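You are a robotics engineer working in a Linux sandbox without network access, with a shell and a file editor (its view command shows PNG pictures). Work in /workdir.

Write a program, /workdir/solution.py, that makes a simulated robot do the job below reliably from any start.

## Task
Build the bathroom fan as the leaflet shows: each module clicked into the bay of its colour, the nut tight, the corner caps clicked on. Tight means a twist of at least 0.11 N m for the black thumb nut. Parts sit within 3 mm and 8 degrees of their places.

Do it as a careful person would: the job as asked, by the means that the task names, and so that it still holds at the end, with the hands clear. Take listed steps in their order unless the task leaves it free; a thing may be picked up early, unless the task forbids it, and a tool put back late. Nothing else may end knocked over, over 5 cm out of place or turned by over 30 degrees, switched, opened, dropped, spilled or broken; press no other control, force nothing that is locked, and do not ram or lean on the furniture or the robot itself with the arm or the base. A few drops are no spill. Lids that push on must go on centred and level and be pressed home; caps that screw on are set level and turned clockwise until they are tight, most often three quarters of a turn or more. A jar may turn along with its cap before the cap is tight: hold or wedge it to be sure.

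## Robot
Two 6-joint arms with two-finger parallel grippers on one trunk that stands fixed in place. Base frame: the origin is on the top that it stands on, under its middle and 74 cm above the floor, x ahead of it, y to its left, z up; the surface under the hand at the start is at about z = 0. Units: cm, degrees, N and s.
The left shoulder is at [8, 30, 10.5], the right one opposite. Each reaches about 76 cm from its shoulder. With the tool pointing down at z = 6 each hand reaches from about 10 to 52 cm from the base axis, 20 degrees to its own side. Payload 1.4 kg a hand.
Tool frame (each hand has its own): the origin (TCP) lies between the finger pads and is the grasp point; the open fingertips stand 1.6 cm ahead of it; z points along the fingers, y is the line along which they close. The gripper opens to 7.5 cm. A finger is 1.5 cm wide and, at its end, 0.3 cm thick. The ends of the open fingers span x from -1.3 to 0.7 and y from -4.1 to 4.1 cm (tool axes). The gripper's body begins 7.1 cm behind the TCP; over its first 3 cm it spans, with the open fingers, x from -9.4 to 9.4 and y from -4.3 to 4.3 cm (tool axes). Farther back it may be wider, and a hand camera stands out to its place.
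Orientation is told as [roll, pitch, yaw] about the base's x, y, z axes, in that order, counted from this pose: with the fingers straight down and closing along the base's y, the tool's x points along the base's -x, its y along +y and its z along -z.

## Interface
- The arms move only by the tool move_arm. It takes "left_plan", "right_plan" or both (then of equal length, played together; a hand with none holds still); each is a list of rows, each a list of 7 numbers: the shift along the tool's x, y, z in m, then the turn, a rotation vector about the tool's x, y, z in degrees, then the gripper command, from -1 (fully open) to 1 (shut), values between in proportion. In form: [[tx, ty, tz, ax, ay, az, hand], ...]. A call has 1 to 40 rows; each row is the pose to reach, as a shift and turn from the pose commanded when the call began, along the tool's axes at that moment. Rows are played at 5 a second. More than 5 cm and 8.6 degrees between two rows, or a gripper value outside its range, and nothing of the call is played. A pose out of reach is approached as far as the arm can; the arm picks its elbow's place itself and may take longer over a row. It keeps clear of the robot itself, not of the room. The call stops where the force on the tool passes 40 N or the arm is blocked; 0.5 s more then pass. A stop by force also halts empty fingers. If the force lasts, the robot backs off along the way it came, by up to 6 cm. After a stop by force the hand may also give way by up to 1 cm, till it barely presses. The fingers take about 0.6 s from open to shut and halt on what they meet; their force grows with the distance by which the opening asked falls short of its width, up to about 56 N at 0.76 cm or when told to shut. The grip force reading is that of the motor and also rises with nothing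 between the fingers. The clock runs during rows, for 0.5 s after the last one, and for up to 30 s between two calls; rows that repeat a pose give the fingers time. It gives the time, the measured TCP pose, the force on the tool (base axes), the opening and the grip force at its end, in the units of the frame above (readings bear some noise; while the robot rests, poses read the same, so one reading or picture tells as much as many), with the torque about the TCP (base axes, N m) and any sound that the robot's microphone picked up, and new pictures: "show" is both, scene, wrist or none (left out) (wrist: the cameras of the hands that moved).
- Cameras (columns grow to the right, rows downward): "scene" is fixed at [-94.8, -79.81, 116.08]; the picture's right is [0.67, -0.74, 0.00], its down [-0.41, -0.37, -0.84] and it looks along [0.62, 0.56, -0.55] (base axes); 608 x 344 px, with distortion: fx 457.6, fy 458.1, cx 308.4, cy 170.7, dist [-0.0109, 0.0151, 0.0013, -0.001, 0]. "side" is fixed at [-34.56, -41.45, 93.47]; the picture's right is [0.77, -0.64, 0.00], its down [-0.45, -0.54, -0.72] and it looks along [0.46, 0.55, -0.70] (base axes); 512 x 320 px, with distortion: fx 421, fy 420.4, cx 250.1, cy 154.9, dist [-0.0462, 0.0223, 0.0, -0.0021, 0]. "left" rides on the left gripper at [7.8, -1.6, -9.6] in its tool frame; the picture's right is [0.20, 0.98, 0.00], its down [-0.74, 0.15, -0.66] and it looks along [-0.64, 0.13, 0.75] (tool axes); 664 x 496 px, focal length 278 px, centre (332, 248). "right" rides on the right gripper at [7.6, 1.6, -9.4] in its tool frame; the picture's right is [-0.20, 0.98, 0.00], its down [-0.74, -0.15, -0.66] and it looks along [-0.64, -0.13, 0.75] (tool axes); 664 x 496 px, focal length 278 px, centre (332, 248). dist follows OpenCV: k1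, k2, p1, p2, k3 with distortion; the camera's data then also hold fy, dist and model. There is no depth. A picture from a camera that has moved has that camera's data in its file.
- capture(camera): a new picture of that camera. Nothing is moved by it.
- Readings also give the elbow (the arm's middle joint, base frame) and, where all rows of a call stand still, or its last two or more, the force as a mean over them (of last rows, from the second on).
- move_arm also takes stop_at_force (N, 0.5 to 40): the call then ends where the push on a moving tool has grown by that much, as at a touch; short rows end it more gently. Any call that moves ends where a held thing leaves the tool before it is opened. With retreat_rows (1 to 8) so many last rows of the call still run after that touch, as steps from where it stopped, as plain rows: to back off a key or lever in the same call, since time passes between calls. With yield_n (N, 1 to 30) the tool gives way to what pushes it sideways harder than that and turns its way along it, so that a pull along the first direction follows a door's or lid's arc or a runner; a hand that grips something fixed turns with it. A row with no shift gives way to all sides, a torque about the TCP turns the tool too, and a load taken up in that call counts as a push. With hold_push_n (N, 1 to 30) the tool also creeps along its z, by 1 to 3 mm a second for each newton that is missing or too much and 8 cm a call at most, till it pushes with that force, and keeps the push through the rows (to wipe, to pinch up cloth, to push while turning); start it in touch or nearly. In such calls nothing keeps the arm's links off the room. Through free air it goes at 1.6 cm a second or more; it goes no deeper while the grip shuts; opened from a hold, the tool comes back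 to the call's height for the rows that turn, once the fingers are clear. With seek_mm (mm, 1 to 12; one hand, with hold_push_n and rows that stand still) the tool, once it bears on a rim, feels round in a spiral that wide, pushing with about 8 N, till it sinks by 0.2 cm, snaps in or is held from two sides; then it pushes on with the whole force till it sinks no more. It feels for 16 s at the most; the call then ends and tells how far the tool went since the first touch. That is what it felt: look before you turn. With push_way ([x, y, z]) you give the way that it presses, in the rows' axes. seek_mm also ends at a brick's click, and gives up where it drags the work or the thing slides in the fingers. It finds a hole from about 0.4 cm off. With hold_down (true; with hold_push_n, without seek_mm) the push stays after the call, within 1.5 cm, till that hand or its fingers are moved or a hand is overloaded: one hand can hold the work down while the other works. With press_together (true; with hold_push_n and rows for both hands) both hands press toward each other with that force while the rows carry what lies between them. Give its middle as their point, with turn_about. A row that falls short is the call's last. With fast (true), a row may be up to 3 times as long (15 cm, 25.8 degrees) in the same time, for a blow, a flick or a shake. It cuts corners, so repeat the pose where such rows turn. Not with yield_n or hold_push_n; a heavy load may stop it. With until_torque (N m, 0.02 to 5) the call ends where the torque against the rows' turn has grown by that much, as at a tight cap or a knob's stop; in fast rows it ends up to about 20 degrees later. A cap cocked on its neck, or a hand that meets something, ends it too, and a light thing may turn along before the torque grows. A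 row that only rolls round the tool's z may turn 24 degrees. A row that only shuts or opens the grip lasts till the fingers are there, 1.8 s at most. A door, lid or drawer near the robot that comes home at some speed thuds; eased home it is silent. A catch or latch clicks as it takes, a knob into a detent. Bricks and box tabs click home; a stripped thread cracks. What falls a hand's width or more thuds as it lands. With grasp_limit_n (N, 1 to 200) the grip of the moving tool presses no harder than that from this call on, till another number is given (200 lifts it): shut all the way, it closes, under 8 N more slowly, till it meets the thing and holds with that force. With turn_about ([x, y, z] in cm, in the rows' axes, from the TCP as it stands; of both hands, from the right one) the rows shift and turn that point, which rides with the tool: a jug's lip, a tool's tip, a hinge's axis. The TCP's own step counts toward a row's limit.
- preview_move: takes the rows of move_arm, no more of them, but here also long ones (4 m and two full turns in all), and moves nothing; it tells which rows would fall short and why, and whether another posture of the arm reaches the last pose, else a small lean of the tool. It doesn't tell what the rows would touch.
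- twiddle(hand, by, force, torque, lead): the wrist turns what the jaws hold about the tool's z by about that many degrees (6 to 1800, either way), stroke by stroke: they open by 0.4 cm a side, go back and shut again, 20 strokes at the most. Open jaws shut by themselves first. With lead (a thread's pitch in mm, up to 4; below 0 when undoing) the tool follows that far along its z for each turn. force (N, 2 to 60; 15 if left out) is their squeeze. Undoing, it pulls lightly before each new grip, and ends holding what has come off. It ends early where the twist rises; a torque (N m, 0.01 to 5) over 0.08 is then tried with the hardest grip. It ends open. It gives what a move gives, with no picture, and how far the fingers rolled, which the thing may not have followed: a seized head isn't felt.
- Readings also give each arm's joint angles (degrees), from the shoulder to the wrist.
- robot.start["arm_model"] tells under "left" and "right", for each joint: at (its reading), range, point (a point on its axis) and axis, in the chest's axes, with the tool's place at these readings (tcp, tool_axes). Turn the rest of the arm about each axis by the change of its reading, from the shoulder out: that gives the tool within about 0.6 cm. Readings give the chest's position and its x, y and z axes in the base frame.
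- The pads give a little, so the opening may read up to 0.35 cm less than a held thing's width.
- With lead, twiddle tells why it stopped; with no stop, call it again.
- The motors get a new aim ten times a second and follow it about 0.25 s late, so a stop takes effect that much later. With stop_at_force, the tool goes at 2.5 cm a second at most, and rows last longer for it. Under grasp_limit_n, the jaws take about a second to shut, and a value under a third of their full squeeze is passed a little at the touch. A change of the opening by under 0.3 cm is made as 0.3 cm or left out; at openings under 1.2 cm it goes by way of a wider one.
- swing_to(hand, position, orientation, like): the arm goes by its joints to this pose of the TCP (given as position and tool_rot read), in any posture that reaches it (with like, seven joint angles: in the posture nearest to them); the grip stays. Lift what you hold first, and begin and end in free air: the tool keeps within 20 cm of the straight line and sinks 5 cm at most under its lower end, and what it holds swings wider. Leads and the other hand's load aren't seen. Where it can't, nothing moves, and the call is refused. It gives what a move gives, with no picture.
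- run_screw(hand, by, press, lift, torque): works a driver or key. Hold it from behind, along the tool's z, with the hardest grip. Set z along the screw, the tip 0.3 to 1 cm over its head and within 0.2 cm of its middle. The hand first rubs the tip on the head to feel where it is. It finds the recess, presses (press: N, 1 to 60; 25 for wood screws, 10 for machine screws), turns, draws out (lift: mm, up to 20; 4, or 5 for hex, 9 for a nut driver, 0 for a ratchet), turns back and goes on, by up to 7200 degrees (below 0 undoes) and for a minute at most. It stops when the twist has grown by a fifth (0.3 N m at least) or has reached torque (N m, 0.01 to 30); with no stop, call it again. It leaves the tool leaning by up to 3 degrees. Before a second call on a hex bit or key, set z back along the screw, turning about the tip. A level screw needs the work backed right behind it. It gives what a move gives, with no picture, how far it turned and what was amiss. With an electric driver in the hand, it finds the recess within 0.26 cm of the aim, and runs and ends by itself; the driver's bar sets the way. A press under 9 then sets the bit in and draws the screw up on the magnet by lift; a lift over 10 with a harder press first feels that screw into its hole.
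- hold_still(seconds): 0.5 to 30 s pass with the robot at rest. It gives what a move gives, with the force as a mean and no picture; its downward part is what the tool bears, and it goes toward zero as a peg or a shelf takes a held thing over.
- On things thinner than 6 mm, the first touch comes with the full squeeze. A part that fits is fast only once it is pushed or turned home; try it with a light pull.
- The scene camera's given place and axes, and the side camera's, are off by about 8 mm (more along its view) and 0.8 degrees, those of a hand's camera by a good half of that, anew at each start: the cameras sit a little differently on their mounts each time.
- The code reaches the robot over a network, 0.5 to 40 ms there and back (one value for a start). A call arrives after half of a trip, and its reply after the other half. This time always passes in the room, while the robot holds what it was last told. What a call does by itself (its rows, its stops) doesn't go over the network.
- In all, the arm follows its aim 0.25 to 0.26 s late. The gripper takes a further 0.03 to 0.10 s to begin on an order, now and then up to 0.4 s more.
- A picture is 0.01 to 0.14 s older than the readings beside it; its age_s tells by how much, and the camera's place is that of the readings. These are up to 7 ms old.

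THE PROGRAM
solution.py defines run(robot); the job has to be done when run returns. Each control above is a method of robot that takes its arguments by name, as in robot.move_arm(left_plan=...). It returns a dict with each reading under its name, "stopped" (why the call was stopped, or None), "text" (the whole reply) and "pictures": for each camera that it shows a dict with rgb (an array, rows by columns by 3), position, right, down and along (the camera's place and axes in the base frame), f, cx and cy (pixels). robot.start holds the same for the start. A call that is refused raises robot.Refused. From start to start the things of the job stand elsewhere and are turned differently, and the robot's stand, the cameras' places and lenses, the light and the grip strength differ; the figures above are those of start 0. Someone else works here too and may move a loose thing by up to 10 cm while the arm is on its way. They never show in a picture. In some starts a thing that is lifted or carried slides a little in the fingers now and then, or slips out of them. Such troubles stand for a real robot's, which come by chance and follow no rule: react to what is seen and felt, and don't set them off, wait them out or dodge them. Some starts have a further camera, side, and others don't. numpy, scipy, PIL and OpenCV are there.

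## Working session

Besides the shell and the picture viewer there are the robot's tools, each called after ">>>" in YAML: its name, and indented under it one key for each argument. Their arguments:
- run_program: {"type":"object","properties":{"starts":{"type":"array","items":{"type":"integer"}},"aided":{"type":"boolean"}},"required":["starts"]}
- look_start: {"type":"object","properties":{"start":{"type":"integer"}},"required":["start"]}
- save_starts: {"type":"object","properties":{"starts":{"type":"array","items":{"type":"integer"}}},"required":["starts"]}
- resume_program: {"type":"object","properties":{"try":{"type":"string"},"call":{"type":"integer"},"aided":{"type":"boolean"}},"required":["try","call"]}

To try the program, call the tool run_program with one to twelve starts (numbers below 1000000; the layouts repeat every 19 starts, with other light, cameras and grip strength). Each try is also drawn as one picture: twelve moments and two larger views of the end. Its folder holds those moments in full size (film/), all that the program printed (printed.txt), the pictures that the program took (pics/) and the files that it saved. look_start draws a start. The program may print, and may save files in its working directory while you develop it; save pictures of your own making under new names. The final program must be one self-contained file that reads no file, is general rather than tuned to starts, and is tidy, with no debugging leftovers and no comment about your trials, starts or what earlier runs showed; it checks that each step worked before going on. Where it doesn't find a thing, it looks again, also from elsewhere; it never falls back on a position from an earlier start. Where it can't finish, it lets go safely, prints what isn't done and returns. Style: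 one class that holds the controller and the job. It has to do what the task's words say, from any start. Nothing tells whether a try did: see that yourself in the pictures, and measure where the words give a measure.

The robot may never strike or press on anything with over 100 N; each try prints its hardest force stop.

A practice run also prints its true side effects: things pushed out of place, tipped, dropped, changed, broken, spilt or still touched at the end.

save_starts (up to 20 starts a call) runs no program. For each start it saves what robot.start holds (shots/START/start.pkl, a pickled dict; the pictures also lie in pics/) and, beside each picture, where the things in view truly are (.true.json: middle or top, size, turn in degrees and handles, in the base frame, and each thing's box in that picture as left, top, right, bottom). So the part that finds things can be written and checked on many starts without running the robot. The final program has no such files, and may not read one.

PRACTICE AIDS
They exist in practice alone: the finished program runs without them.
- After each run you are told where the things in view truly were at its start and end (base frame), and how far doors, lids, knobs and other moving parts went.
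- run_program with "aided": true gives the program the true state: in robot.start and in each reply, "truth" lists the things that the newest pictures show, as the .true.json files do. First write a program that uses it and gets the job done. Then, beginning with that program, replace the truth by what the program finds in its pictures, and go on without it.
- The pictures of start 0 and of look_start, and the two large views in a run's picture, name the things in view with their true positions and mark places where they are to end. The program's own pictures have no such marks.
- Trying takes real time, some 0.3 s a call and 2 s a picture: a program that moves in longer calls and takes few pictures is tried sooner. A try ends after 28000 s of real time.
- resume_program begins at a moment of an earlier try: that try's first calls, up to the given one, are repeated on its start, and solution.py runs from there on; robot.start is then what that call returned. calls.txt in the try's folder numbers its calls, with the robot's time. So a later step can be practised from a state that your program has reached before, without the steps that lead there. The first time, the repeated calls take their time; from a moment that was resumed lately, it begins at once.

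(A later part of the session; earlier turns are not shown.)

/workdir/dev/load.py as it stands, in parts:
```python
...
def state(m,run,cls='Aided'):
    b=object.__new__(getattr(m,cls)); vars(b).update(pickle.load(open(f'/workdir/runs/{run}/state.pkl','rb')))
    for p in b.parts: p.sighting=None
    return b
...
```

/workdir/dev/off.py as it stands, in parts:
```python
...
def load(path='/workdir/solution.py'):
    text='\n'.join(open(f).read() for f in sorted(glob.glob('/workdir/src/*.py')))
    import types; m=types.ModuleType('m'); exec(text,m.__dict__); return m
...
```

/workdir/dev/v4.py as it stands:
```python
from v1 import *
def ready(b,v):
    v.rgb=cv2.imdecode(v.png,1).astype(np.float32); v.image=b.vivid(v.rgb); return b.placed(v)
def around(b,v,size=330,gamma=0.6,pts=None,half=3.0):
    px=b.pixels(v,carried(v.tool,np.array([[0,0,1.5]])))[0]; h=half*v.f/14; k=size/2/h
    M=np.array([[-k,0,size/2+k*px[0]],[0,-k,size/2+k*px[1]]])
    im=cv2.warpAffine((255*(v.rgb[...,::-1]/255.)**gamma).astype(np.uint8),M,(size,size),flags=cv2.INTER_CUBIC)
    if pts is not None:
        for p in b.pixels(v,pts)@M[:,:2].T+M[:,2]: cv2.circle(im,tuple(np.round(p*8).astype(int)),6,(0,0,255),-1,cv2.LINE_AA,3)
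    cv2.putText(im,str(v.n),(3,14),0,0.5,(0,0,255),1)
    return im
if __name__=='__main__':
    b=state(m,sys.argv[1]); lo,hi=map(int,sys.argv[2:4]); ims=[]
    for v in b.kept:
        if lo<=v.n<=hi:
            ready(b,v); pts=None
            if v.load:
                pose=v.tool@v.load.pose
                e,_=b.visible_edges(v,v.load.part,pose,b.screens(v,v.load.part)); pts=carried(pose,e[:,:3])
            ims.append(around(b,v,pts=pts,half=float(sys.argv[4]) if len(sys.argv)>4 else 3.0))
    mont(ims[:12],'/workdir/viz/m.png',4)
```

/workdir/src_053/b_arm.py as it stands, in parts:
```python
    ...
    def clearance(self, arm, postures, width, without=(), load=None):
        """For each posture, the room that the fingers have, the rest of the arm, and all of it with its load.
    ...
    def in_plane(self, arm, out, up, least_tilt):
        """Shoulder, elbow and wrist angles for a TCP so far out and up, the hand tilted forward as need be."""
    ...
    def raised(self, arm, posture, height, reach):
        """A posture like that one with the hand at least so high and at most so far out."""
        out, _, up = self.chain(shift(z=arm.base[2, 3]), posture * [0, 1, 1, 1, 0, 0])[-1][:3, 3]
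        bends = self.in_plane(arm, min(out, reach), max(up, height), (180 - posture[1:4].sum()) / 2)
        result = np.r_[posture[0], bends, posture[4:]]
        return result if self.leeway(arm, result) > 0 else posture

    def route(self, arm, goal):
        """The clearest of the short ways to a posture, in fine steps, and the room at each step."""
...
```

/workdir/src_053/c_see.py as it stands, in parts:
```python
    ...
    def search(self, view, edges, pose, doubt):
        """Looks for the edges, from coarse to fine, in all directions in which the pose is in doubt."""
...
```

```bash
cd /workdir; cat dev/pp.py dev/pj.py | head -40; wc -l runs/054_start277/calls.txt; sed -n 50,130p runs/054_start277/calls.txt | cut -c1-110
```

```text
"""pp.py RUN n,n,.. [scale] [cols] -> viz/m.png (from the run's pics/ folder)"""
import sys,glob,cv2,numpy as np
run=sys.argv[1]; sc=float(sys.argv[3]) if len(sys.argv)>3 else 0.6; cols=int(sys.argv[4]) if len(sys.argv)>4 else 3
ims=[]
for n in map(int,sys.argv[2].split(',')):
    for f in glob.glob(f'/workdir/runs/{run}/pics/{n:03d}_*.png'):
        im=cv2.imread(f)
        if 'left' in f or 'right' in f: im=im[::-1,::-1].copy()
        im=cv2.resize(im,(664,496)); cv2.putText(im,str(n),(5,24),0,0.9,(0,0,255),2); ims.append(cv2.resize(im,None,fx=sc,fy=sc,interpolation=cv2.INTER_AREA))
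while len(ims)%cols: ims.append(0*ims[0])
cv2.imwrite('/workdir/viz/m.png',np.vstack([np.hstack(ims[i:i+cols]) for i in range(0,len(ims),cols)]))
"""pj.py RUN lo hi: tool poses and joints from the pictures' json"""
import sys,glob,json,numpy as np
sys.path.insert(0,'/workdir/runs/'+sys.argv[1])
import solution as m
np.set_printoptions(precision=2,suppress=True,linewidth=200)
B=m.FanBuilder
mount={'left':([7.8,-1.6,-9.6],[0.20,0.98,0],[-0.74,0.15,-0.66],[-0.64,0.13,0.75]),'right':([7.6,1.6,-9.4],[-0.2,0.98,0],[-0.74,-0.15,-0.66],[-0.64,-0.13,0.75])}
for f in sorted(glob.glob(f'/workdir/runs/{sys.argv[1]}/pics/*.json')):
    n,a=f.split('/')[-1][:-5].split('_')[:2]
    if a in mount and int(sys.argv[2])<=int(n)<=int(sys.argv[3]):
        p,r,d,al=mount[a]; M=B.stated_camera(dict(position=p,right=r,down=d,along=al))
        T=B.stated_camera(json.load(open(f)))@np.linalg.inv(M)
        base=m.shift(8,30 if a=='left' else -30,10.5)
        print(n,a,T[:3,3],'tilt %.0f'%(180-m.slant(T)),B.joints_for(np.linalg.inv(base)@T).round(0))
586 runs/054_start277/calls.txt
50 134.3 s move_arm
51 135.8 s move_arm
52 138.5 s preview_move
53 140.7 s move_arm
54 143.1 s preview_move
55 147.6 s move_arm
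56 148.7 s preview_move
57 153.2 s move_arm
58 160.9 s preview_move
59 165.5 s move_arm
60 168.7 s preview_move
61 172.5 s move_arm
62 175.3 s preview_move
63 179.3 s move_arm
64 182.4 s move_arm
65 185.0 s preview_move
66 186.5 s move_arm
67 187.3 s swing_to
68 188.2 s preview_move
69 191.8 s move_arm
70 193.5 s move_arm
71 193.6 s capture
72 193.7 s capture
73 194.9 s preview_move
74 198.8 s move_arm
75 201.2 s preview_move
76 204.6 s move_arm
77 206.3 s move_arm
78 208.8 s preview_move
79 211.7 s move_arm
80 214.2 s preview_move
81 216.8 s move_arm
82 219.0 s preview_move
83 221.3 s move_arm
84 223.5 s preview_move
85 226.5 s move_arm
86 228.7 s preview_move
87 233.4 s move_arm
88 235.3 s move_arm
89 235.8 s preview_move
90 239.5 s move_arm
91 240.7 s move_arm
92 248.4 s move_arm
93 248.5 s preview_move
94 253.4 s move_arm
95 254.8 s move_arm
96 256.9 s move_arm
97 259.7 s move_arm
98 262.4 s move_arm
99 263.7 s move_arm
100 265.4 s move_arm
101 265.8 s preview_move
102 271.5 s move_arm
103 272.8 s move_arm
104 276.3 s move_arm
105 277.7 s move_arm
106 279.6 s move_arm
107 281.4 s move_arm
108 283.3 s move_arm
109 283.4 s preview_move
110 286.5 s move_arm
111 288.0 s move_arm
112 289.0 s move_arm
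113 291.5 s move_arm
114 292.8 s move_arm
115 294.1 s move_arm
116 294.8 s preview_move
117 299.5 s move_arm
118 302.8 s move_arm
119 306.0 s move_arm
120 309.1 s move_arm
121 312.7 s move_arm
122 315.6 s move_arm
123 317.6 s move_arm
124 319.6 s move_arm
125 321.3 s move_arm
126 321.6 s preview_move
127 324.9 s move_arm
128 326.1 s move_arm
129 339.8 s move_arm
130 350.9 s move_arm
```

View /workdir/runs/054_start277/film.png

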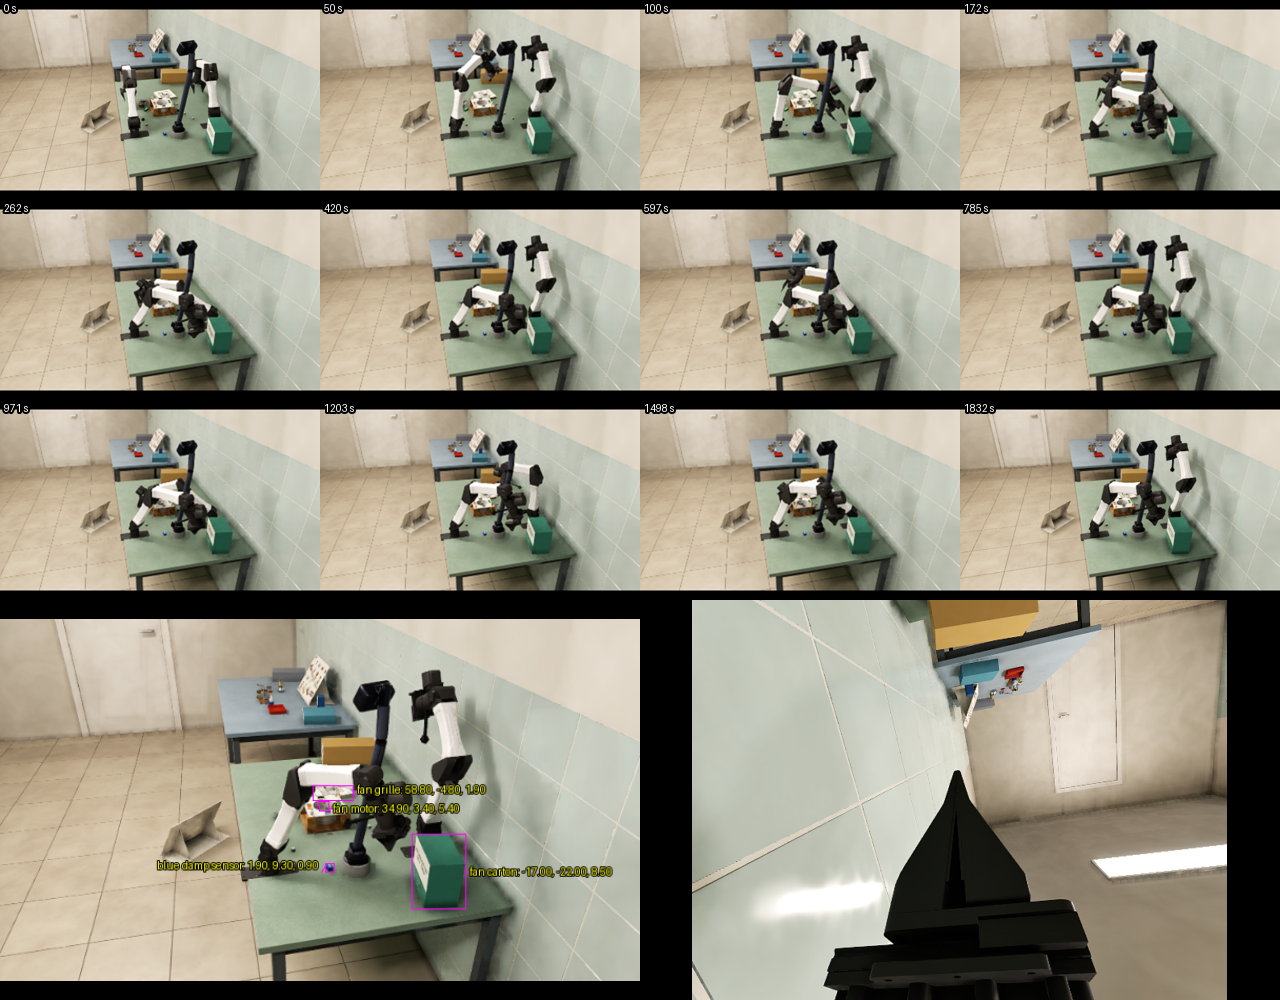

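```bash
cd /workdir; python3 dev/pj.py 054_start277 0 100; sed -n 60,150p src/e_find.py
```

```text
000 left [39.71 29.66 11.23] tilt 1 [-0. 20. 83. 77. -0.  1.]
000 right [ 39.43 -29.39  12.11] tilt 2 [ 1. 21. 81. 80.  1. -1.]
011 left [19.55 15.78 23.28] tilt 34 [-43. -32. 104.  80. -20. -49.]
014 left [29.52 -5.21 12.93] tilt 12 [-60.  35.  57.  80.   8.  12.]
018 left [32.03  1.95 15.57] tilt 34 [ -59.   -9.  117.   39.    7. -103.]
021 left [24.62  9.52 12.07] tilt 30 [-75. -21. 133.  51.  24. -94.]
024 left [41.54  4.51 17.79] tilt 33 [-34.  10.  86.  58. -22. -86.]
027 left [30.25 -4.36 33.16] tilt 36 [ -60.    9.   56.   79.   -7. -105.]
030 left [34.55 -6.11 15.3 ] tilt 18 [-65.  36.  55.  80.  16. -73.]
033 left [10.74  2.77  8.24] tilt 19 [-82.  12. 101.  75. -17. -69.]
036 left [12.85 -3.72  7.66] tilt 20 [-79.  21.  90.  71. -20. -69.]
038 left [46.31 -1.49 18.33] tilt 26 [-49.  30.  62.  66.  13. -99.]
043 left [30.25  9.78 18.49] tilt 16 [-49.   9.  81.  81.  13.   8.]
045 left [23.29 11.01 16.36] tilt 19 [-55.  -3.  98.  83.  18.  59.]
048 left [49.36 11.61 14.69] tilt 26 [-23.  24.  73.  58.   8.  47.]
051 left [38.16 24.36 22.17] tilt 26 [-14.  -2.  85.  82.  21.  82.]
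054 left [ -4.07 -14.84  16.8 ] tilt 34 [-97.  11.  93.  41.  -6.  97.]
057 left [23.81 22.92 17.06] tilt 15 [-21. -28. 114.  84.  12.  84.]
063 left [-19.09  10.44  19.39] tilt 22 [-141.    9.   78.   80.  -19.  -55.]
065 left [-22.88  -3.37  18.87] tilt 32 [-140.   36.   44.   79.   25.   16.]
070 right [ 29.07 -32.18  19.18] tilt 25 [   1.  -26.  110.   83.  -22. -111.]
073 right [ 39.51 -30.49  20.03] tilt 22 [  1.   2.  85.  80. -18. -79.]
075 right [10.39 20.37 17.41] tilt 36 [ 76.  27.  71.  50.  19. -75.]
081 right [12.54 20.6  20.87] tilt 39 [ 82.  30.  54.  57.   5. -16.]
083 right [24.94 22.49 16.06] tilt 37 [ 63.  37.  60.  50.  17. -82.]
087 right [  2.36 -13.75  13.61] tilt 23 [ 96. -22. 120.  74.  21.  30.]
090 right [  2.58 -11.41  22.87] tilt 34 [ 97. -30. 104.  77.  19.  30.]
099 right [13.64 -2.25 25.69] tilt 30 [68. -4. 80. 80. 19.  6.]
        """Takes the picture that shows most of what is still worth a look; None if nothing is."""
        from_table = cv2.distanceTransform(np.uint8(~self.table), cv2.DIST_L2, 3)
        worth = self.curiosity * np.where(self.table, 0.1, np.exp(-from_table / 8))
        if self.housing.pose is not None:
            worth *= np.exp(-np.linalg.norm(CHART - self.housing.pose[:2, 3], axis=2) / 40)
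        points = np.dstack([CHART, 0 * worth])
        worth = cv2.blur(worth * (self.block_distance(self.obstacles(), points) > 0), (3, 3))[1::3, 1::3]
        points, worth = points[1::3, 1::3][worth > 1e-3], worth[worth > 1e-3]
        options = []
        for arm in self.arms:
            postures = self.safest(arm, arm.lookouts[len(self.surveys) % 7::7])
            free, distance = self.in_free_view(arm, postures, points)
            gains = (free & (distance < 44)) @ worth * (1 if arm is self.worker else 0.25)
            gains /= 1 + np.abs(postures - arm.posture).max(1, initial=0) / 300
            options.append((gains.max(initial=0), arm, postures[np.argsort(-gains)]))
        for gain, arm, postures in sorted(options, key=lambda option: -option[0]):
            view = self.view_from(arm, postures) if gain > 0.03 else None
            if view:
                return view
        return None

    def take_in(self, view):
        """Charts what a view shows, and looks for the parts in it."""
        self.chart(view)
        free, distance = self.in_free_view(view.arm, view.posture[None], np.dstack([CHART, 0 * self.table]).reshape(-1, 3))
        near = (distance < 48).reshape(self.table.shape)
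        self.curiosity[near & free.reshape(near.shape)] *= 0.3
        self.curiosity[near & (self.overhead(view, view.table, 0, 4) > 0.7)] *= 0.2
        if self.sightings:
            self.notice(view)

    # ------------------------------------------------------------------ finding the housing

    def spot_bays(self, view, heights=(-3.0, 0.0, 3.0)):
        """The likeliest poses of the housing, judged by the colours of its bays."""
        found = []
        for height in heights:
            image = cv2.blur(self.overhead(view, view.rgb, PLATE + height, 2), (2, 2))
            colours = image / (cv2.dilate(image, np.ones((9, 9))) + 10)
            likeness = {name: np.maximum(1 - np.linalg.norm(colours - np.float32(colour), axis=2) / 0.5, 0)
                        * (0.3 if name == "black" else 1) * image.any(2) for name, colour in BAY_COLOURS.items()}
            for yaw in range(0, 360, 6):
                places = carried(turn("z", yaw), np.array([[*BAYS[name], 0] for name in likeness]))[:, :2]
                score = sum(np.roll(layer, -np.round(place / (2 * CELL)).astype(int), (0, 1))
                            for layer, place in zip(likeness.values(), places))
                best = np.array(np.unravel_index(np.argmax(score), score.shape))
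                found.append((score.max(), shift(*(MAP_CORNER + (best - 0.5) * 2 * CELL), height) @ turn("z", yaw)))
        return sorted(found, key=lambda entry: -entry[0])[:3]

    def find_housing(self, views):
        """Goes to look where these views suggest the housing, then all over, till a hand's camera has it."""
        hints = sorted((self.spot_bays(view, [0.0])[0] for view in views), key=lambda hint: -hint[0])
        places = [pose[:3, 3] + [0, 0, PLATE] for score, pose in hints[:2] if score > 0.9]
        for attempt in range(24):
            view = None
            if attempt < 2 * len(places):
                place = places[attempt // 2]
                arm = self.arms_near(place)[0]
                postures = self.facing(arm, place, 22, 36)
                view = self.view_from(arm, postures[np.argsort(np.abs(postures - arm.posture).max(1))])
            view = view or self.explore()
            if view is None:
                break
            self.measure_fingers(view)
            found = self.sight_housing(view)
            self.take_in(view)
            if found:
                return
        raise self.Stuck("the housing wasn't found")

    def learn_arm(self, arm):
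        """Views the housing from the postures that tell the most about the arm's errors, unless these are known."""
        for attempt in range(14):
            if arm.known or arm.sights + attempt / 3 >= 8:
                break
            self.engage(arm)
            postures, worth = self.facing(arm, self.housing.pose[:3, 3] + [0, 0, PLATE + 1], 14, 34)[:200], []
            for posture in postures:
                view = self.placed(Record(arm=arm, posture=posture))
                noise = self.sensitivity(view, self.mark().pose[:3, 3])[1] + np.diag([0.03] * 3 + [0.15] * 3) ** 2
                worth.append(np.linalg.slogdet(self.doubt_about_mark(view) + noise)[1] - np.linalg.slogdet(noise)[1]
                             - np.abs(posture - arm.posture).max() / 100)
            view = self.view_from(arm, postures[np.argsort(worth)[::-1]])
            if view is None:
                break
            self.measure_fingers(view)
            self.sight_housing(view)
            self.take_in(view)
        arm.known = True

    # ------------------------------------------------------------------ finding the parts
```

```bash
cd /workdir; cp solution.py final_054.py; cat > solution.py <<'EOF'
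def run(robot):
    print(robot.start["text"][:1500])
EOF
```

```text
(no output)
```

>>> resume_program:
  try: "054_start277"
  call: 66

```text
start 277: the program ran to its end; ended at 187 s after 0 calls; force stops 0; side effects: none; picture: runs/055_start277/film.png
truly, at the start (base frame, cm): fan motor middle [44.3, 19.3, 3.6], turned 59.0 degrees; grey impeller middle [51.2, 16.6, 1.2], turned -158.0 degrees; fan grille middle [58.8, -4.8, 1.9], turned -170.0 degrees; green timer module middle [37.4, 16.4, 0.9], turned -43.0 degrees; blue damp sensor middle [1.9, 9.3, 0.9], turned 100.0 degrees; black thumb nut middle [23.6, 21.2, 0.7], turned 52.0 degrees; grey corner cap middle [41.4, -11.0, 0.7], turned 165.0 degrees; fan housing middle [35.0, 3.5, 5.9], turned -180.0 degrees
truly, at the end (base frame, cm): fan motor middle [44.3, 19.3, 3.6], turned 59.0 degrees; grey impeller middle [51.2, 16.6, 1.2], turned -158.0 degrees; fan grille middle [58.8, -4.8, 1.9], turned -170.0 degrees; green timer module middle [37.4, 16.4, 0.9], turned -43.0 degrees; orange terminal block middle [8.0, -2.8, 0.9], turned -108.0 degrees; blue damp sensor middle [1.9, 9.3, 0.9], turned 100.0 degrees; black thumb nut middle [23.6, 21.2, 0.7], turned 52.0 degrees; grey corner cap middle [15.8, 19.8, 0.7], turned 139.0 degrees; fan carton middle [-17.0, -22.0, 8.5], turned 171.0 degrees; fan housing middle [35.0, 3.5, 5.9], turned -180.0 degrees
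clock: 186.5
left_position: [-23.02, -3.58, 18.94]
left_tool_rot: [18.3, -27.1, -124.3]
left_force: [0.4, 0.3, -0.3]
left_ft_torque: [0.0, -0.01, -0.02]
left_width: 7.51
left_grip_force: 0.2
left_joint angles: [138.4, 31.2, 0.0, 52.3, 74.5, 114.2, 13.8]
left_elbow: [-5.71, 19.61, 33.1]
right_position: [2.41, -11.25, 22.89]
right_tool_rot: [0.2, -33.8, 131.3]
right_force: [-1.3, 1.9, 6.3]
right_ft_torque: [-0.12, -0.06, -0.02]
right_width: 7.51
right_grip_force: 0.1
right_joint angles: [89.5, -28.9, 0.0, 103.8, 78.8, 68.1, -36.7]
right_elbow: [5.89, -40.81, 33.6]
right joints allow a turn about the tool's z of: [180.0, -80.0]
the right upper arm leant on something, up to 47 N
chest position: [0.02, 0.01, 10.51]
chest axes: [[1.0, 0.0, 0.0], [0.0, 1.0, 0.0], [0.0, 0.0, 1.0]]
hardest press of base, trunk or arm so far: 46 N
stops so far: 1
stopped in row 5 (right hand): the arm was blocked (upper arm on something outside); the commanded pose is now the measured one
```

```bash
cd /workdir; cp final_054.py solution.py; sed -n 150,290p src/e_find.py
```

```text
    # ------------------------------------------------------------------ finding the parts

    def spot_parts(self, view, kinds):
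        """Leads to loose parts: patches of a part's colours and size that have bare table around them."""
        if view.table_tint is None:
            return []
        bright, green, warm = np.moveaxis(view.tints - view.table_tint, 2, 0)
        plain = (green < -0.05) & (np.abs(warm) < 0.12)
        colours = {"blue": (warm < -0.25) & (green < 0.1), "green": (green > 0.2) & (np.abs(warm) < 0.15), "orange": warm > 0.25,
                   "black": plain & (bright < -0.55), "grey": plain & (bright > -1.2), "white": plain & (bright > 0)}
        leads, eye, off_table = [], view.camera[:3, 3], view.clear & (view.table == 0)
        for kind in kinds:
            names, core, rim = LOOKS[kind]
            step, height = 1 + (core > 1.5), 0.55 * KINDS[kind].top
            alike = [colours[name] & off_table for name in names.split()]
            layers = self.overhead(view, np.float32(np.dstack([view.clear, np.any(alike, 0), alike[0], view.table])), height, step)
            inner, middle, outer = (cv2.filter2D(layers, -1, np.float32(disc(radius / CELL / step))) * (CELL * step) ** 2 / np.pi
                                    for radius in (core, rim, rim + 1))
            inner, ring = inner / np.maximum(inner[..., :1], 0.8 * core ** 2), (outer - middle) / np.maximum((outer - middle)[..., :1], 1.4 * rim)
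            score = inner[..., 1] * np.minimum(middle[..., 2] / 0.3, 1) - ring[..., 1] - np.maximum(0.6 - ring[..., 3], 0) * (core < 5)
            score = cv2.GaussianBlur(score, (0, 0), 0.3 * core / CELL / step)
            for cell in np.argwhere((score > 0.3) & (score == cv2.dilate(score, disc(rim / CELL / step)))):
                point = np.r_[MAP_CORNER + cell * CELL * step, height]
                sight_line = point + (eye - point) * np.linspace(0, 0.9, 40)[:, None]
                if np.linalg.norm(eye - point) < min(55, 2.6 * eye[2]) and self.block_distance(self.obstacles(), sight_line).min() > 0:
                    leads.append(Record(kind=kind, pose=shift(*point[:2]), score=score[tuple(cell)], visits=0, fitted=False))
        return sorted(leads, key=lambda lead: -lead.score)

    def sight_part(self, view, part, slack, yaws=(0,)):
        """Looks for a loose part within about so far of its pose, turned by these yaws; gives the fit or None."""
        slope, play = self.sensitivity(view, part.pose[:3, 3])
        doubt = np.diag(slope @ self.covariance @ slope.T + play)
        doubt = np.diag(np.r_[slack ** 2, slack ** 2, doubt[2:5], min(12 * slack, 12) ** 2])
        standing = shift(z=-part.pose[2, 3]) @ upright(part.pose)
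        guises = [part, Record(kind="black in shadow", fitted=False)] if part.kind == "black" else [part]
        fits = [self.match(view, guise, standing @ turn("z", yaw), doubt) for guise in guises for yaw in yaws]
        fit = max((fit for fit in fits if fit and slant(fit.pose) < 11), key=lambda fit: fit.quality, default=None)
        if fit and part.kind == "motor":
            fit = self.match(view, part, self.turned_to_lugs(view, fit.pose), doubt * np.diag([0.1, 0.1, 1, 1, 1, 0.1]))
        return fit if fit and fit.quality > 0.6 else None

    def sight_toppled(self, view, lead):
        """Looks for the motor lying on its side, with its shaft at the end where less of the table shows."""
        def merit(fit):
            shaft = carried(fit.pose, line([2.5, 0, 2.06], [4.6, 0, 2.06], 8)[:, :3])
            return fit.quality - 0.3 * self.sample(view.table, self.pixels(view, shaft)).mean()

        guise = Record(kind="toppled motor", pose=lead.pose, fitted=False)
        return max(filter(None, (self.sight_part(view, guise, 0.9, [yaw]) for yaw in range(0, 360, 30))), key=merit, default=None)

    def place_part(self, part, fit):
        self.calibrate(fit, part)
        self.placed(fit.view)
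        if fit.kind == "toppled motor":
            part.kind = fit.kind

    def missing(self, kind):
        return [part for part in self.parts if part.kind == kind and part.pose is None]

    def is_bare(self, view, pose):
        """Whether a view shows nothing but table around a place."""
        around = np.vstack([arc([0, 0, 0.7], radius, 10)[:, :3] for radius in (0.4, 0.8, 1 + self.vagueness(view.arm))])
        pixels = self.pixels(view, carried(pose, around))
        return self.in_frame(view, pixels).all() and self.sample(view.table, pixels).min() > 0.9

    def is_taken(self, pose):
        """Whether something known stands at a place."""
        return self.block_distance(self.obstacles(), pose[None, :3, 3])[0] < 0.3

    @staticmethod
    def is_sure(lead, fit):
        """Whether a fit is near, whole and good enough to take a lead for the part."""
        large, distance = KINDS[lead.kind].top > 2, np.linalg.norm(fit.pose[:3, 3] - fit.view.camera[:3, 3])
        needed = 0.67 if lead.kind == "motor" else 0.75 if large or distance < 27 else 0.83
        return (distance < (42 if large else 36) and fit.quality > needed and (fit.share > 0.7 or fit.count > 100)
                and (lead.score > (0.35 if large else 0.55) or lead.visits > 0))

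    def notice(self, view):
        """Forgets the parts whose places are bare, and follows up what looks like a missing one."""
        for part in self.parts:
            if part.pose is not None and not part.fitted and self.is_bare(view, part.pose):
                self.lose(part, part.pose)
        for lead in self.spot_parts(view, [kind for kind in KINDS if self.missing(kind)]):
            if not self.missing(lead.kind) or self.is_taken(lead.pose):
                continue
            fit = self.sight_part(view, lead, 0.9, np.arange(0, 360 / KINDS[lead.kind].folds, 90 if lead.kind == "motor" else 30))
            if fit is None and lead.kind == "motor" and self.parts[0].tried:
                fit = self.sight_toppled(view, lead)
            if fit is None:
                continue
            lead.pose = shift(*fit.pose[:2, 3])
            twins = [old for old in self.leads if old.kind == lead.kind and np.linalg.norm(old.pose - lead.pose) < 2]
            lead.visits = max((old.visits for old in twins), default=0)
            if self.is_sure(lead, fit):
                self.place_part(self.missing(lead.kind)[0], fit)
            else:
                lead.score *= fit.quality
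                self.leads = [old for old in self.leads if not any(old is twin for twin in twins)] + [lead]
        self.leads = [lead for lead in self.leads if not self.is_taken(lead.pose) and not self.is_bare(view, lead.pose)]

    def lose(self, part, last_pose):
        """Gives a part up as missing, and has the search begin around where it was."""
        part.pose, part.sighting, part.kind = None, None, part.kind.split()[-1]
        self.curiosity += 0.2 + 30 * np.exp(-(np.linalg.norm(CHART - last_pose[:2, 3], axis=2) / 12) ** 2)

    def follow_lead(self, kinds, least, daring):
        """Takes a close picture of the best lead to one of these kinds that scores so much; None if there is none."""
        for lead in sorted(self.leads, key=lambda lead: -lead.score / 2 ** lead.visits):
            if lead.kind in kinds and lead.score / 2 ** lead.visits > least:
                lead.visits += 1
                point = lead.pose[:3, 3] + [0, 0, 1]
                for arm in self.arms_near(point):
                    postures = self.facing(arm, point, *((22, 34) if lead.kind == "grille" else (14, 24)), daring)
                    view = self.view_from(arm, postures[np.argsort(np.abs(postures - arm.posture).max(1))])
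                    if view:
                        return view
        return None

    def locate(self, parts, patience, daring=3):
        """Looks around, in at most so many pictures, till these parts are found; tells whether they are."""
        for count in range(patience):
            kinds = {part.kind for part in parts if part.pose is None}
            view = kinds and (self.follow_lead(kinds, 0.15 if count % 3 == 2 else 0.35, daring) or self.explore()
                              or self.follow_lead(kinds, 0.04, daring))
            if not view:
                break
            self.take_in(view)
        return all(part.pose is not None for part in parts)

    def insist_on(self, part):
        """Finds a part; if it isn't found at once, doubts all that was found before and searches the whole table anew."""
        if self.locate([part], 30):
            return
        self.curiosity, self.leads = self.curiosity + 1, []
        for survey in self.surveys:
            survey.spent = False
        for other in self.parts:
            if other.pose is not None and not other.fitted and other.kind not in ("motor", "impeller", "grille"):
                self.lose(other, other.pose)
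        if not self.locate([part], 50, daring=10):
            raise self.Stuck(f"the {part.kind} part wasn't found")
```

```bash
cd /workdir; cat > dev/leant.py <<'EOF'
import pickle,sys,glob,numpy as np,re,os
runs=0
for d in sorted(glob.glob('/workdir/runs/0[3456]*_start*')):
    if not os.path.exists(d+'/log.pkl') or int(d.split('/')[-1][:3])<int(sys.argv[1]): continue
    try: log=pickle.load(open(d+'/log.pkl','rb'))
    except Exception: continue
    runs+=1; s=int(d.split('start')[-1]); hard=0; ymin=0
    for n,(name,kw,r) in enumerate(log):
        if isinstance(r,str) or 'text' not in r: continue
        for l in r['text'].splitlines():
            if re.search('leant|blocked|bump|knock|struck',l): print(d.split('/')[-1],'L%d'%(s%19),n,l[:110],r.get('left_elbow'),r.get('right_elbow'))
        mm=re.search(r'hardest press.*?(\d+) N',r['text'])
        if mm: hard=max(hard,int(mm.group(1)))
        if 'right_elbow' in r: ymin=min(ymin,r['right_elbow'][1])
    if hard or s%19 in(5,11): print(d.split('/')[-1],'L%d'%(s%19),'hardest',hard,'elbow y',ymin)
print(runs)
EOF
python3 dev/leant.py 40 | cut -c1-200
cat > /tmp/t4.py <<'EOF'
import sys; sys.path.insert(0,'/workdir/dev')
from v4 import *
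np.set_printoptions(precision=1,suppress=True,linewidth=200)
b=state(m,'052_start239')
L,R=b.arms
R.parked=np.r_[R.home[0],b.in_plane(R,23.,44.,0.),0,0]
L.command=L.posture=start=np.array([-140,36,44,79,25,16.]); L.load=None; L.width=7.5; L.grip=-1
goal=np.r_[L.home[0],b.in_plane(L,23.,44.,0.),0,0]
print(b.route(L,goal) is not None, b.clearance(L,start[None],7.5))
for reach,height in itertools.product((26,19),(8,12,16,21,27,34)):
    first,last=(b.raised(L,e,height,reach) for e in (start,goal))
    c=[start,b.raised(L,start,height,99),first,last,b.raised(L,goal,height,99),goal]
    s=''
    for a,e in zip(c,c[1:]):
        p=np.linspace(a,e,40); r=b.clearance(L,p,7.5); k=r.all.argmin(); s+=' | %.1f own %.1f at J1 %.0f'%(r.all[k],r.own[k],p[k,0])
    print(reach,height,s)
EOF
cd dev; python3 /tmp/t4.py
```

```text
040_start138 L5 hardest 0 elbow y -32.39
040_start144 L11 hardest 0 elbow y -31.2
043_start157 L5 hardest 0 elbow y -32.27
046_start163 L11 hardest 0 elbow y -35.5
047_start176 L5 hardest 0 elbow y -32.29
048_start182 L11 hardest 0 elbow y -37.29
051_start201 L11 hardest 0 elbow y -38.29
051_start214 L5 hardest 0 elbow y -31.5
051_start220 L11 hardest 0 elbow y -32.31
052_start214 L5 hardest 0 elbow y -32.4
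052_start233 L5 hardest 0 elbow y -32.8
052_start239 L11 hardest 0 elbow y -32.91
053_start252 L5 hardest 0 elbow y -37.71
053_start258 L11 hardest 0 elbow y -37.79
100
False namespace(fingers=array([4.3]), body=array([6.6]), own=array([8.9]), all=array([4.3]), wary=array([-8.7]))
26 8  | 4.3 own 8.9 at J1 -140 | -1.3 own 8.9 at J1 -140 | -4.7 own 8.9 at J1 -115 | 9.1 own 8.8 at J1 -0 | 9.1 own 8.8 at J1 -0
26 12  | 4.3 own 8.9 at J1 -140 | -1.3 own 8.9 at J1 -140 | -4.7 own 8.9 at J1 -115 | 9.1 own 8.8 at J1 -0 | 9.1 own 8.8 at J1 -0
26 16  | 4.3 own 8.9 at J1 -140 | -1.3 own 8.9 at J1 -140 | -4.7 own 8.9 at J1 -115 | 9.1 own 8.8 at J1 -0 | 9.1 own 8.8 at J1 -0
26 21  | 4.3 own 8.9 at J1 -140 | -1.3 own 8.9 at J1 -140 | -5.2 own 8.9 at J1 -115 | 9.1 own 8.8 at J1 -0 | 9.1 own 8.8 at J1 -0
26 27  | 4.3 own 8.9 at J1 -140 | -1.3 own 8.8 at J1 -140 | -2.8 own 8.8 at J1 -115 | 9.1 own 8.8 at J1 -0 | 9.1 own 8.8 at J1 -0
26 34  | 4.3 own 8.8 at J1 -140 | -1.3 own 8.8 at J1 -140 | -0.3 own 8.8 at J1 -115 | 9.1 own 8.8 at J1 -0 | 9.1 own 8.8 at J1 -0
19 8  | 4.3 own 8.9 at J1 -140 | -1.3 own 8.9 at J1 -140 | 0.5 own 9.0 at J1 -115 | 9.1 own 8.8 at J1 -0 | 9.1 own 8.8 at J1 -0
19 12  | 4.3 own 8.9 at J1 -140 | -1.3 own 8.9 at J1 -140 | 0.5 own 9.0 at J1 -115 | 9.1 own 8.8 at J1 -0 | 9.1 own 8.8 at J1 -0
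19 16  | 4.3 own 8.9 at J1 -140 | -1.3 own 8.9 at J1 -140 | 0.5 own 9.0 at J1 -115 | 9.1 own 8.8 at J1 -0 | 9.1 own 8.8 at J1 -0
19 21  | 4.3 own 8.9 at J1 -140 | -1.3 own 8.9 at J1 -140 | 1.6 own 8.9 at J1 -115 | 9.1 own 8.8 at J1 -0 | 9.1 own 8.8 at J1 -0
19 27  | 4.3 own 8.9 at J1 -140 | -1.3 own 8.8 at J1 -140 | 4.1 own 8.9 at J1 -115 | 9.1 own 8.8 at J1 -0 | 9.1 own 8.8 at J1 -0
19 34  | 4.3 own 8.8 at J1 -140 | -1.3 own 8.8 at J1 -140 | 6.7 own 8.8 at J1 -115 | 9.1 own 8.8 at J1 -0 | 9.1 own 8.8 at J1 -0
```

```bash
cd /workdir; python3 dev/pj.py 054_start241 0 2000 | awk '{s=$0; gsub(/[\[\]]/," ",s); split(s,a," "); if (a[4]<-6 && a[3]>30) print $0}' | head -30; ls runs/054_start241/film; tail -5 runs/054_start241/calls.txt; ls runs/054_start241/pics | tail -3
```

```text
000 right [ 38.59 -22.37  13.39] tilt 1 [ 13.  18.  81.  80.  -1. -13.]
037 right [ 38.71 -17.78  10.81] tilt 17 [ 30.  15.  92.  66. -15.   5.]
052 right [ 34.92 -22.94  12.56] tilt 11 [ 16.   4.  99.  70.  -9. -23.]
057 right [32.01 -8.47 18.68] tilt 25 [35. 10. 80. 79. 23. 39.]
081 right [ 37.37 -26.97  22.09] tilt 22 [  7.  -4.  86.  82. -16. -78.]
084 right [42.41 -7.73 23.29] tilt 28 [ 33.  19.  59.  76.  -9. -42.]
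665 left [ 40.05 -15.66   6.72] tilt 35 [-55.  44.  61.  40.  -3.  -8.]
668 left [ 39.1  -16.29   2.65] tilt 35 [-56.  45.  69.  31.  -3.  -8.]
669 left [ 39.05 -16.29   2.3 ] tilt 35 [-56.  46.  68.  32.  -3.  -8.]
671 left [ 39.14 -16.41   4.73] tilt 34 [-56.  45.  63.  37.  -3.  -8.]
685 left [ 39.29 -14.85   6.41] tilt 34 [-57.  42.  65.  39.   6.   6.]
690 left [46.73 -6.42 17.04] tilt 33 [-53.  36.  57.  58.  16. -83.]
00_0s.png
01_47s.png
02_90s.png
03_152s.png
04_220s.png
05_346s.png
06_475s.png
07_688s.png
08_808s.png
09_998s.png
10_1169s.png
11_1400s.png
701 1393.5 s move_arm
702 1395.0 s move_arm
703 1395.1 s preview_move
704 1398.6 s move_arm
705 1399.7 s move_arm
755_left.png
756_left.json
756_left.png
```

```bash
cd /workdir; python3 dev/pj.py 054_start241 0 135 | cut -c1-80; cd dev; python3 - <<'EOF'
import cv2,glob,numpy as np
ims=[cv2.resize(cv2.imread(f),(400,250)) for f in sorted(glob.glob('/workdir/runs/054_start241/film/*.png'))]
ims=[ims[i] for i in (0,1,2,3,4,11)]
cv2.imwrite('/workdir/viz/m.png',np.vstack([np.hstack(ims[:3]),np.hstack(ims[3:])]))
EOF
```

```text
000 left [39.6  29.45 12.17] tilt 1 [-1. 21. 81. 79. -1.  1.]
000 right [ 38.59 -22.37  13.39] tilt 1 [ 13.  18.  81.  80.  -1. -13.]
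011 left [38.68 21.14 21.73] tilt 17 [ -3.   1.  86.  79. -11.  75.]
015 left [17.53 19.11 19.02] tilt 28 [-74. -28. 112.  86.  26.  15.]
018 left [21.91 18.37 34.92] tilt 47 [-83. -36.  90.  89.  32. -74.]
021 left [37.49 20.11 14.37] tilt 15 [-19.   7.  91.  80. -15. -88.]
024 left [33.36 23.23 32.17] tilt 39 [ -13.  -22.   85.   82.  -17. -106.]
027 left [33.14 12.58 17.37] tilt 7 [-46.   2.  93.  80.   5. -94.]
030 left [25.64 27.29 12.05] tilt 25 [-38.  -7. 120.  79.  22. -37.]
037 right [ 38.71 -17.78  10.81] tilt 17 [ 30.  15.  92.  66. -15.   5.]
039 right [ 25.36 -10.76   9.69] tilt 11 [ 53.   5. 105.  68. -10. -11.]
042 right [20.78  2.42  8.01] tilt 26 [ 61.   4. 113.  38.   9. -26.]
047 left [15.79 61.16 14.71] tilt 17 [ 80.  17.  79.  82. -17. -40.]
052 right [ 34.92 -22.94  12.56] tilt 11 [ 16.   4.  99.  70.  -9. -23.]
054 right [21.77 10.21 11.44] tilt 34 [66. 14. 95. 39. 14.  5.]
057 right [32.01 -8.47 18.68] tilt 25 [35. 10. 80. 79. 23. 39.]
060 right [19.83 12.9  11.3 ] tilt 18 [69. 37. 59. 70. 12. -8.]
062 right [39.14  4.47 21.04] tilt 33 [54. 25. 60. 63. -9. 33.]
065 right [38.41 15.89 18.27] tilt 37 [ 65.  36.  55.  54. -12.  78.]
068 right [ 8.61  3.25 22.02] tilt 26 [86.  5. 78. 81. 21. 72.]
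070 right [24.09 22.42 17.71] tilt 33 [ 74.  33.  58.  57.  10. 104.]
073 right [46.21 -4.44 21.88] tilt 28 [ 44.  26.  58.  72. -13.  70.]
076 right [  3.95 -10.7   18.65] tilt 19 [102. -22. 108.  80.  12.  56.]
081 right [ 37.37 -26.97  22.09] tilt 22 [  7.  -4.  86.  82. -16. -78.]
084 right [42.41 -7.73 23.29] tilt 28 [ 33.  19.  59.  76.  -9. -42.]
086 right [ 5.97  3.33 16.48] tilt 15 [ 83.  15.  80.  79.  13. -34.]
093 left [ 4.94 52.29 20.49] tilt 17 [107. -23. 106.  80.   3.  87.]
095 left [11.87 50.5  12.29] tilt 2 [ 93. -15. 118.  77.  -2.  87.]
100 left [17.31 46.08  9.58] tilt 9 [ 58. -18. 125.  64.   0.  -6.]
103 left [17.15 46.04  4.15] tilt 9 [ 58. -16. 136.  50.   1.  -6.]
105 left [16.93 45.75  6.52] tilt 8 [ 58. -17. 132.  57.   1.  -6.]
109 left [26.68 25.21 10.64] tilt 9 [-18. -17. 122.  70.  -8. -59.]
110 left [26.57 25.45  8.64] tilt 10 [-18. -16. 126.  66.  -9. -60.]
112 left [26.64 25.33  7.72] tilt 10 [-18. -16. 128.  64.  -9. -60.]
113 left [26.68 25.32  7.81] tilt 10 [-18. -16. 128.  64.  -9. -60.]
114 left [26.7  25.28  7.75] tilt 10 [-18. -17. 128.  64.  -9. -60.]
125 left [31.02 63.93  7.33] tilt 1 [58. 42. 58. 80.  1. 27.]
128 left [30.62 64.57  3.56] tilt 1 [59. 43. 66. 71.  1. 27.]
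129 left [30.67 64.35  3.3 ] tilt 1 [59. 43. 66. 71.  1. 27.]
132 left [30.64 64.47  6.53] tilt 1 [59. 43. 60. 78.  1. 27.]
134 left [27.   25.03 15.39] tilt 0 [-13.  -7. 104.  82.   0.   9.]
135 left [26.79 25.18 13.61] tilt 1 [-13.  -7. 109.  79.   0.   9.]
```

View /workdir/viz/m.png

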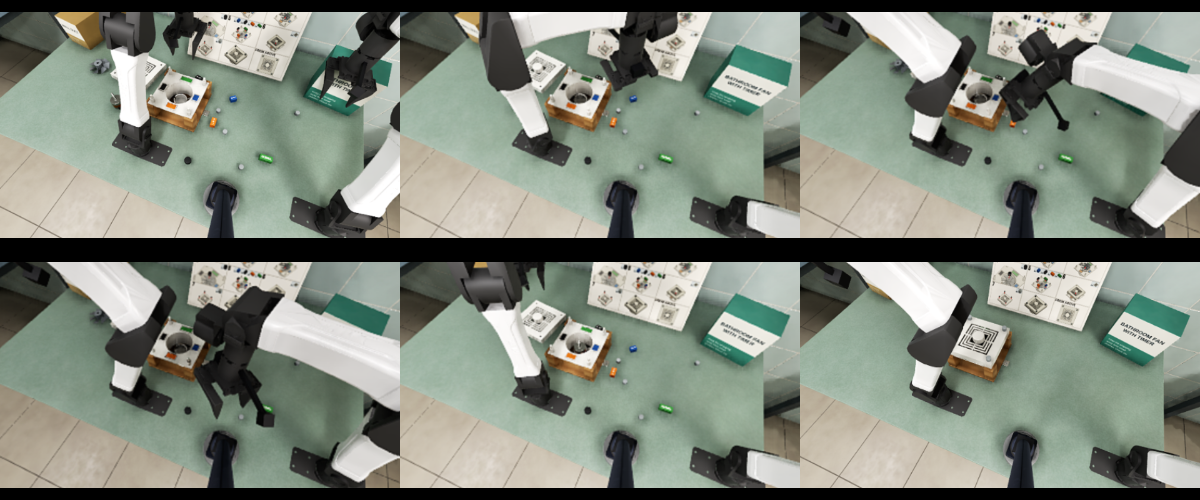

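```bash
cd /workdir; python3 - <<'EOF'
import cv2,glob,numpy as np
fs=sorted(glob.glob('/workdir/runs/054_start241/film/*.png'))
ims=[cv2.imread(f).astype(float) for f in fs]
h,w=ims[0].shape[:2]
crop=lambda im: im[int(h*.24):int(h*.42),int(w*.82):int(w*.96)]
for f,im in zip(fs,ims): print(f[-14:],'vs47s %.1f'%np.abs(crop(im)-crop(ims[1])).mean(),'vs end %.1f'%np.abs(crop(im)-crop(ims[-1])).mean())
EOF
```

```text
film/00_0s.png vs47s 84.9 vs end 87.1
ilm/01_47s.png vs47s 0.0 vs end 19.6
ilm/02_90s.png vs47s 51.0 vs end 54.4
lm/03_152s.png vs47s 34.6 vs end 31.6
lm/04_220s.png vs47s 18.9 vs end 8.3
lm/05_346s.png vs47s 18.6 vs end 7.9
lm/06_475s.png vs47s 18.5 vs end 7.8
lm/07_688s.png vs47s 18.6 vs end 8.0
lm/08_808s.png vs47s 18.2 vs end 7.5
lm/09_998s.png vs47s 18.5 vs end 7.9
m/10_1169s.png vs47s 18.7 vs end 8.0
m/11_1400s.png vs47s 19.6 vs end 0.0
```

```bash
cd /workdir; grep -n "def " dev/aid.py; grep -n "def travel" -A14 dev/aid.py;  grep -n "def route" -A12 dev/aid.py; grep -n "def take_in" -A12 dev/aid.py
```

```text
2:    def view_of(self, arm, reply):
10:    def persist(self, *a):
17:    def pick(self, part, way):
24:    def follow_part(self, arm, reply, part, slack):
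30:    def take_in(self, view):
35:    def match(self, view, thing, expected, doubt):
44:    def place_part(self, part, fit):
55:    def push(self, arm, pose, force, rocks=6, **kw):
64:    def bear(self, arm, goal, height, force, **motion):
72:    def approach(self, part, way):
82:    def watch_load(self, arm, reply, *a):
90:    def feel_rim(self, arm, target, rim):
95:    def dump(self, name='state.pkl'):
100:    def note(self, *a):
30:    def take_in(self, view):
31-        self.kept[-1].survey = True
32-        print('#%d survey %s' % (view.n, view.arm.name), view.posture.round(), 'cam', view.camera[:3, 3].round(), 'miss', [p.kind for p in self.parts if p.pose is None])
33-        super().take_in(view)
34-
35-    def match(self, view, thing, expected, doubt):
36-        fit = super().match(view, thing, expected, doubt)
37-        if fit:
38-            tw = twist_between(expected, fit.pose)
39-            print('#%d %s q%.2f n%d off %s %s' % (view.n, thing.kind, fit.quality, fit.count, ' '.join('%.2f' % x for x in tw[:3]), ' '.join('%.1f' % x for x in tw[3:])))
40-        else:
41-            print('#%d %s q0.00 not in view' % (view.n, thing.kind))
42-        return fit
```

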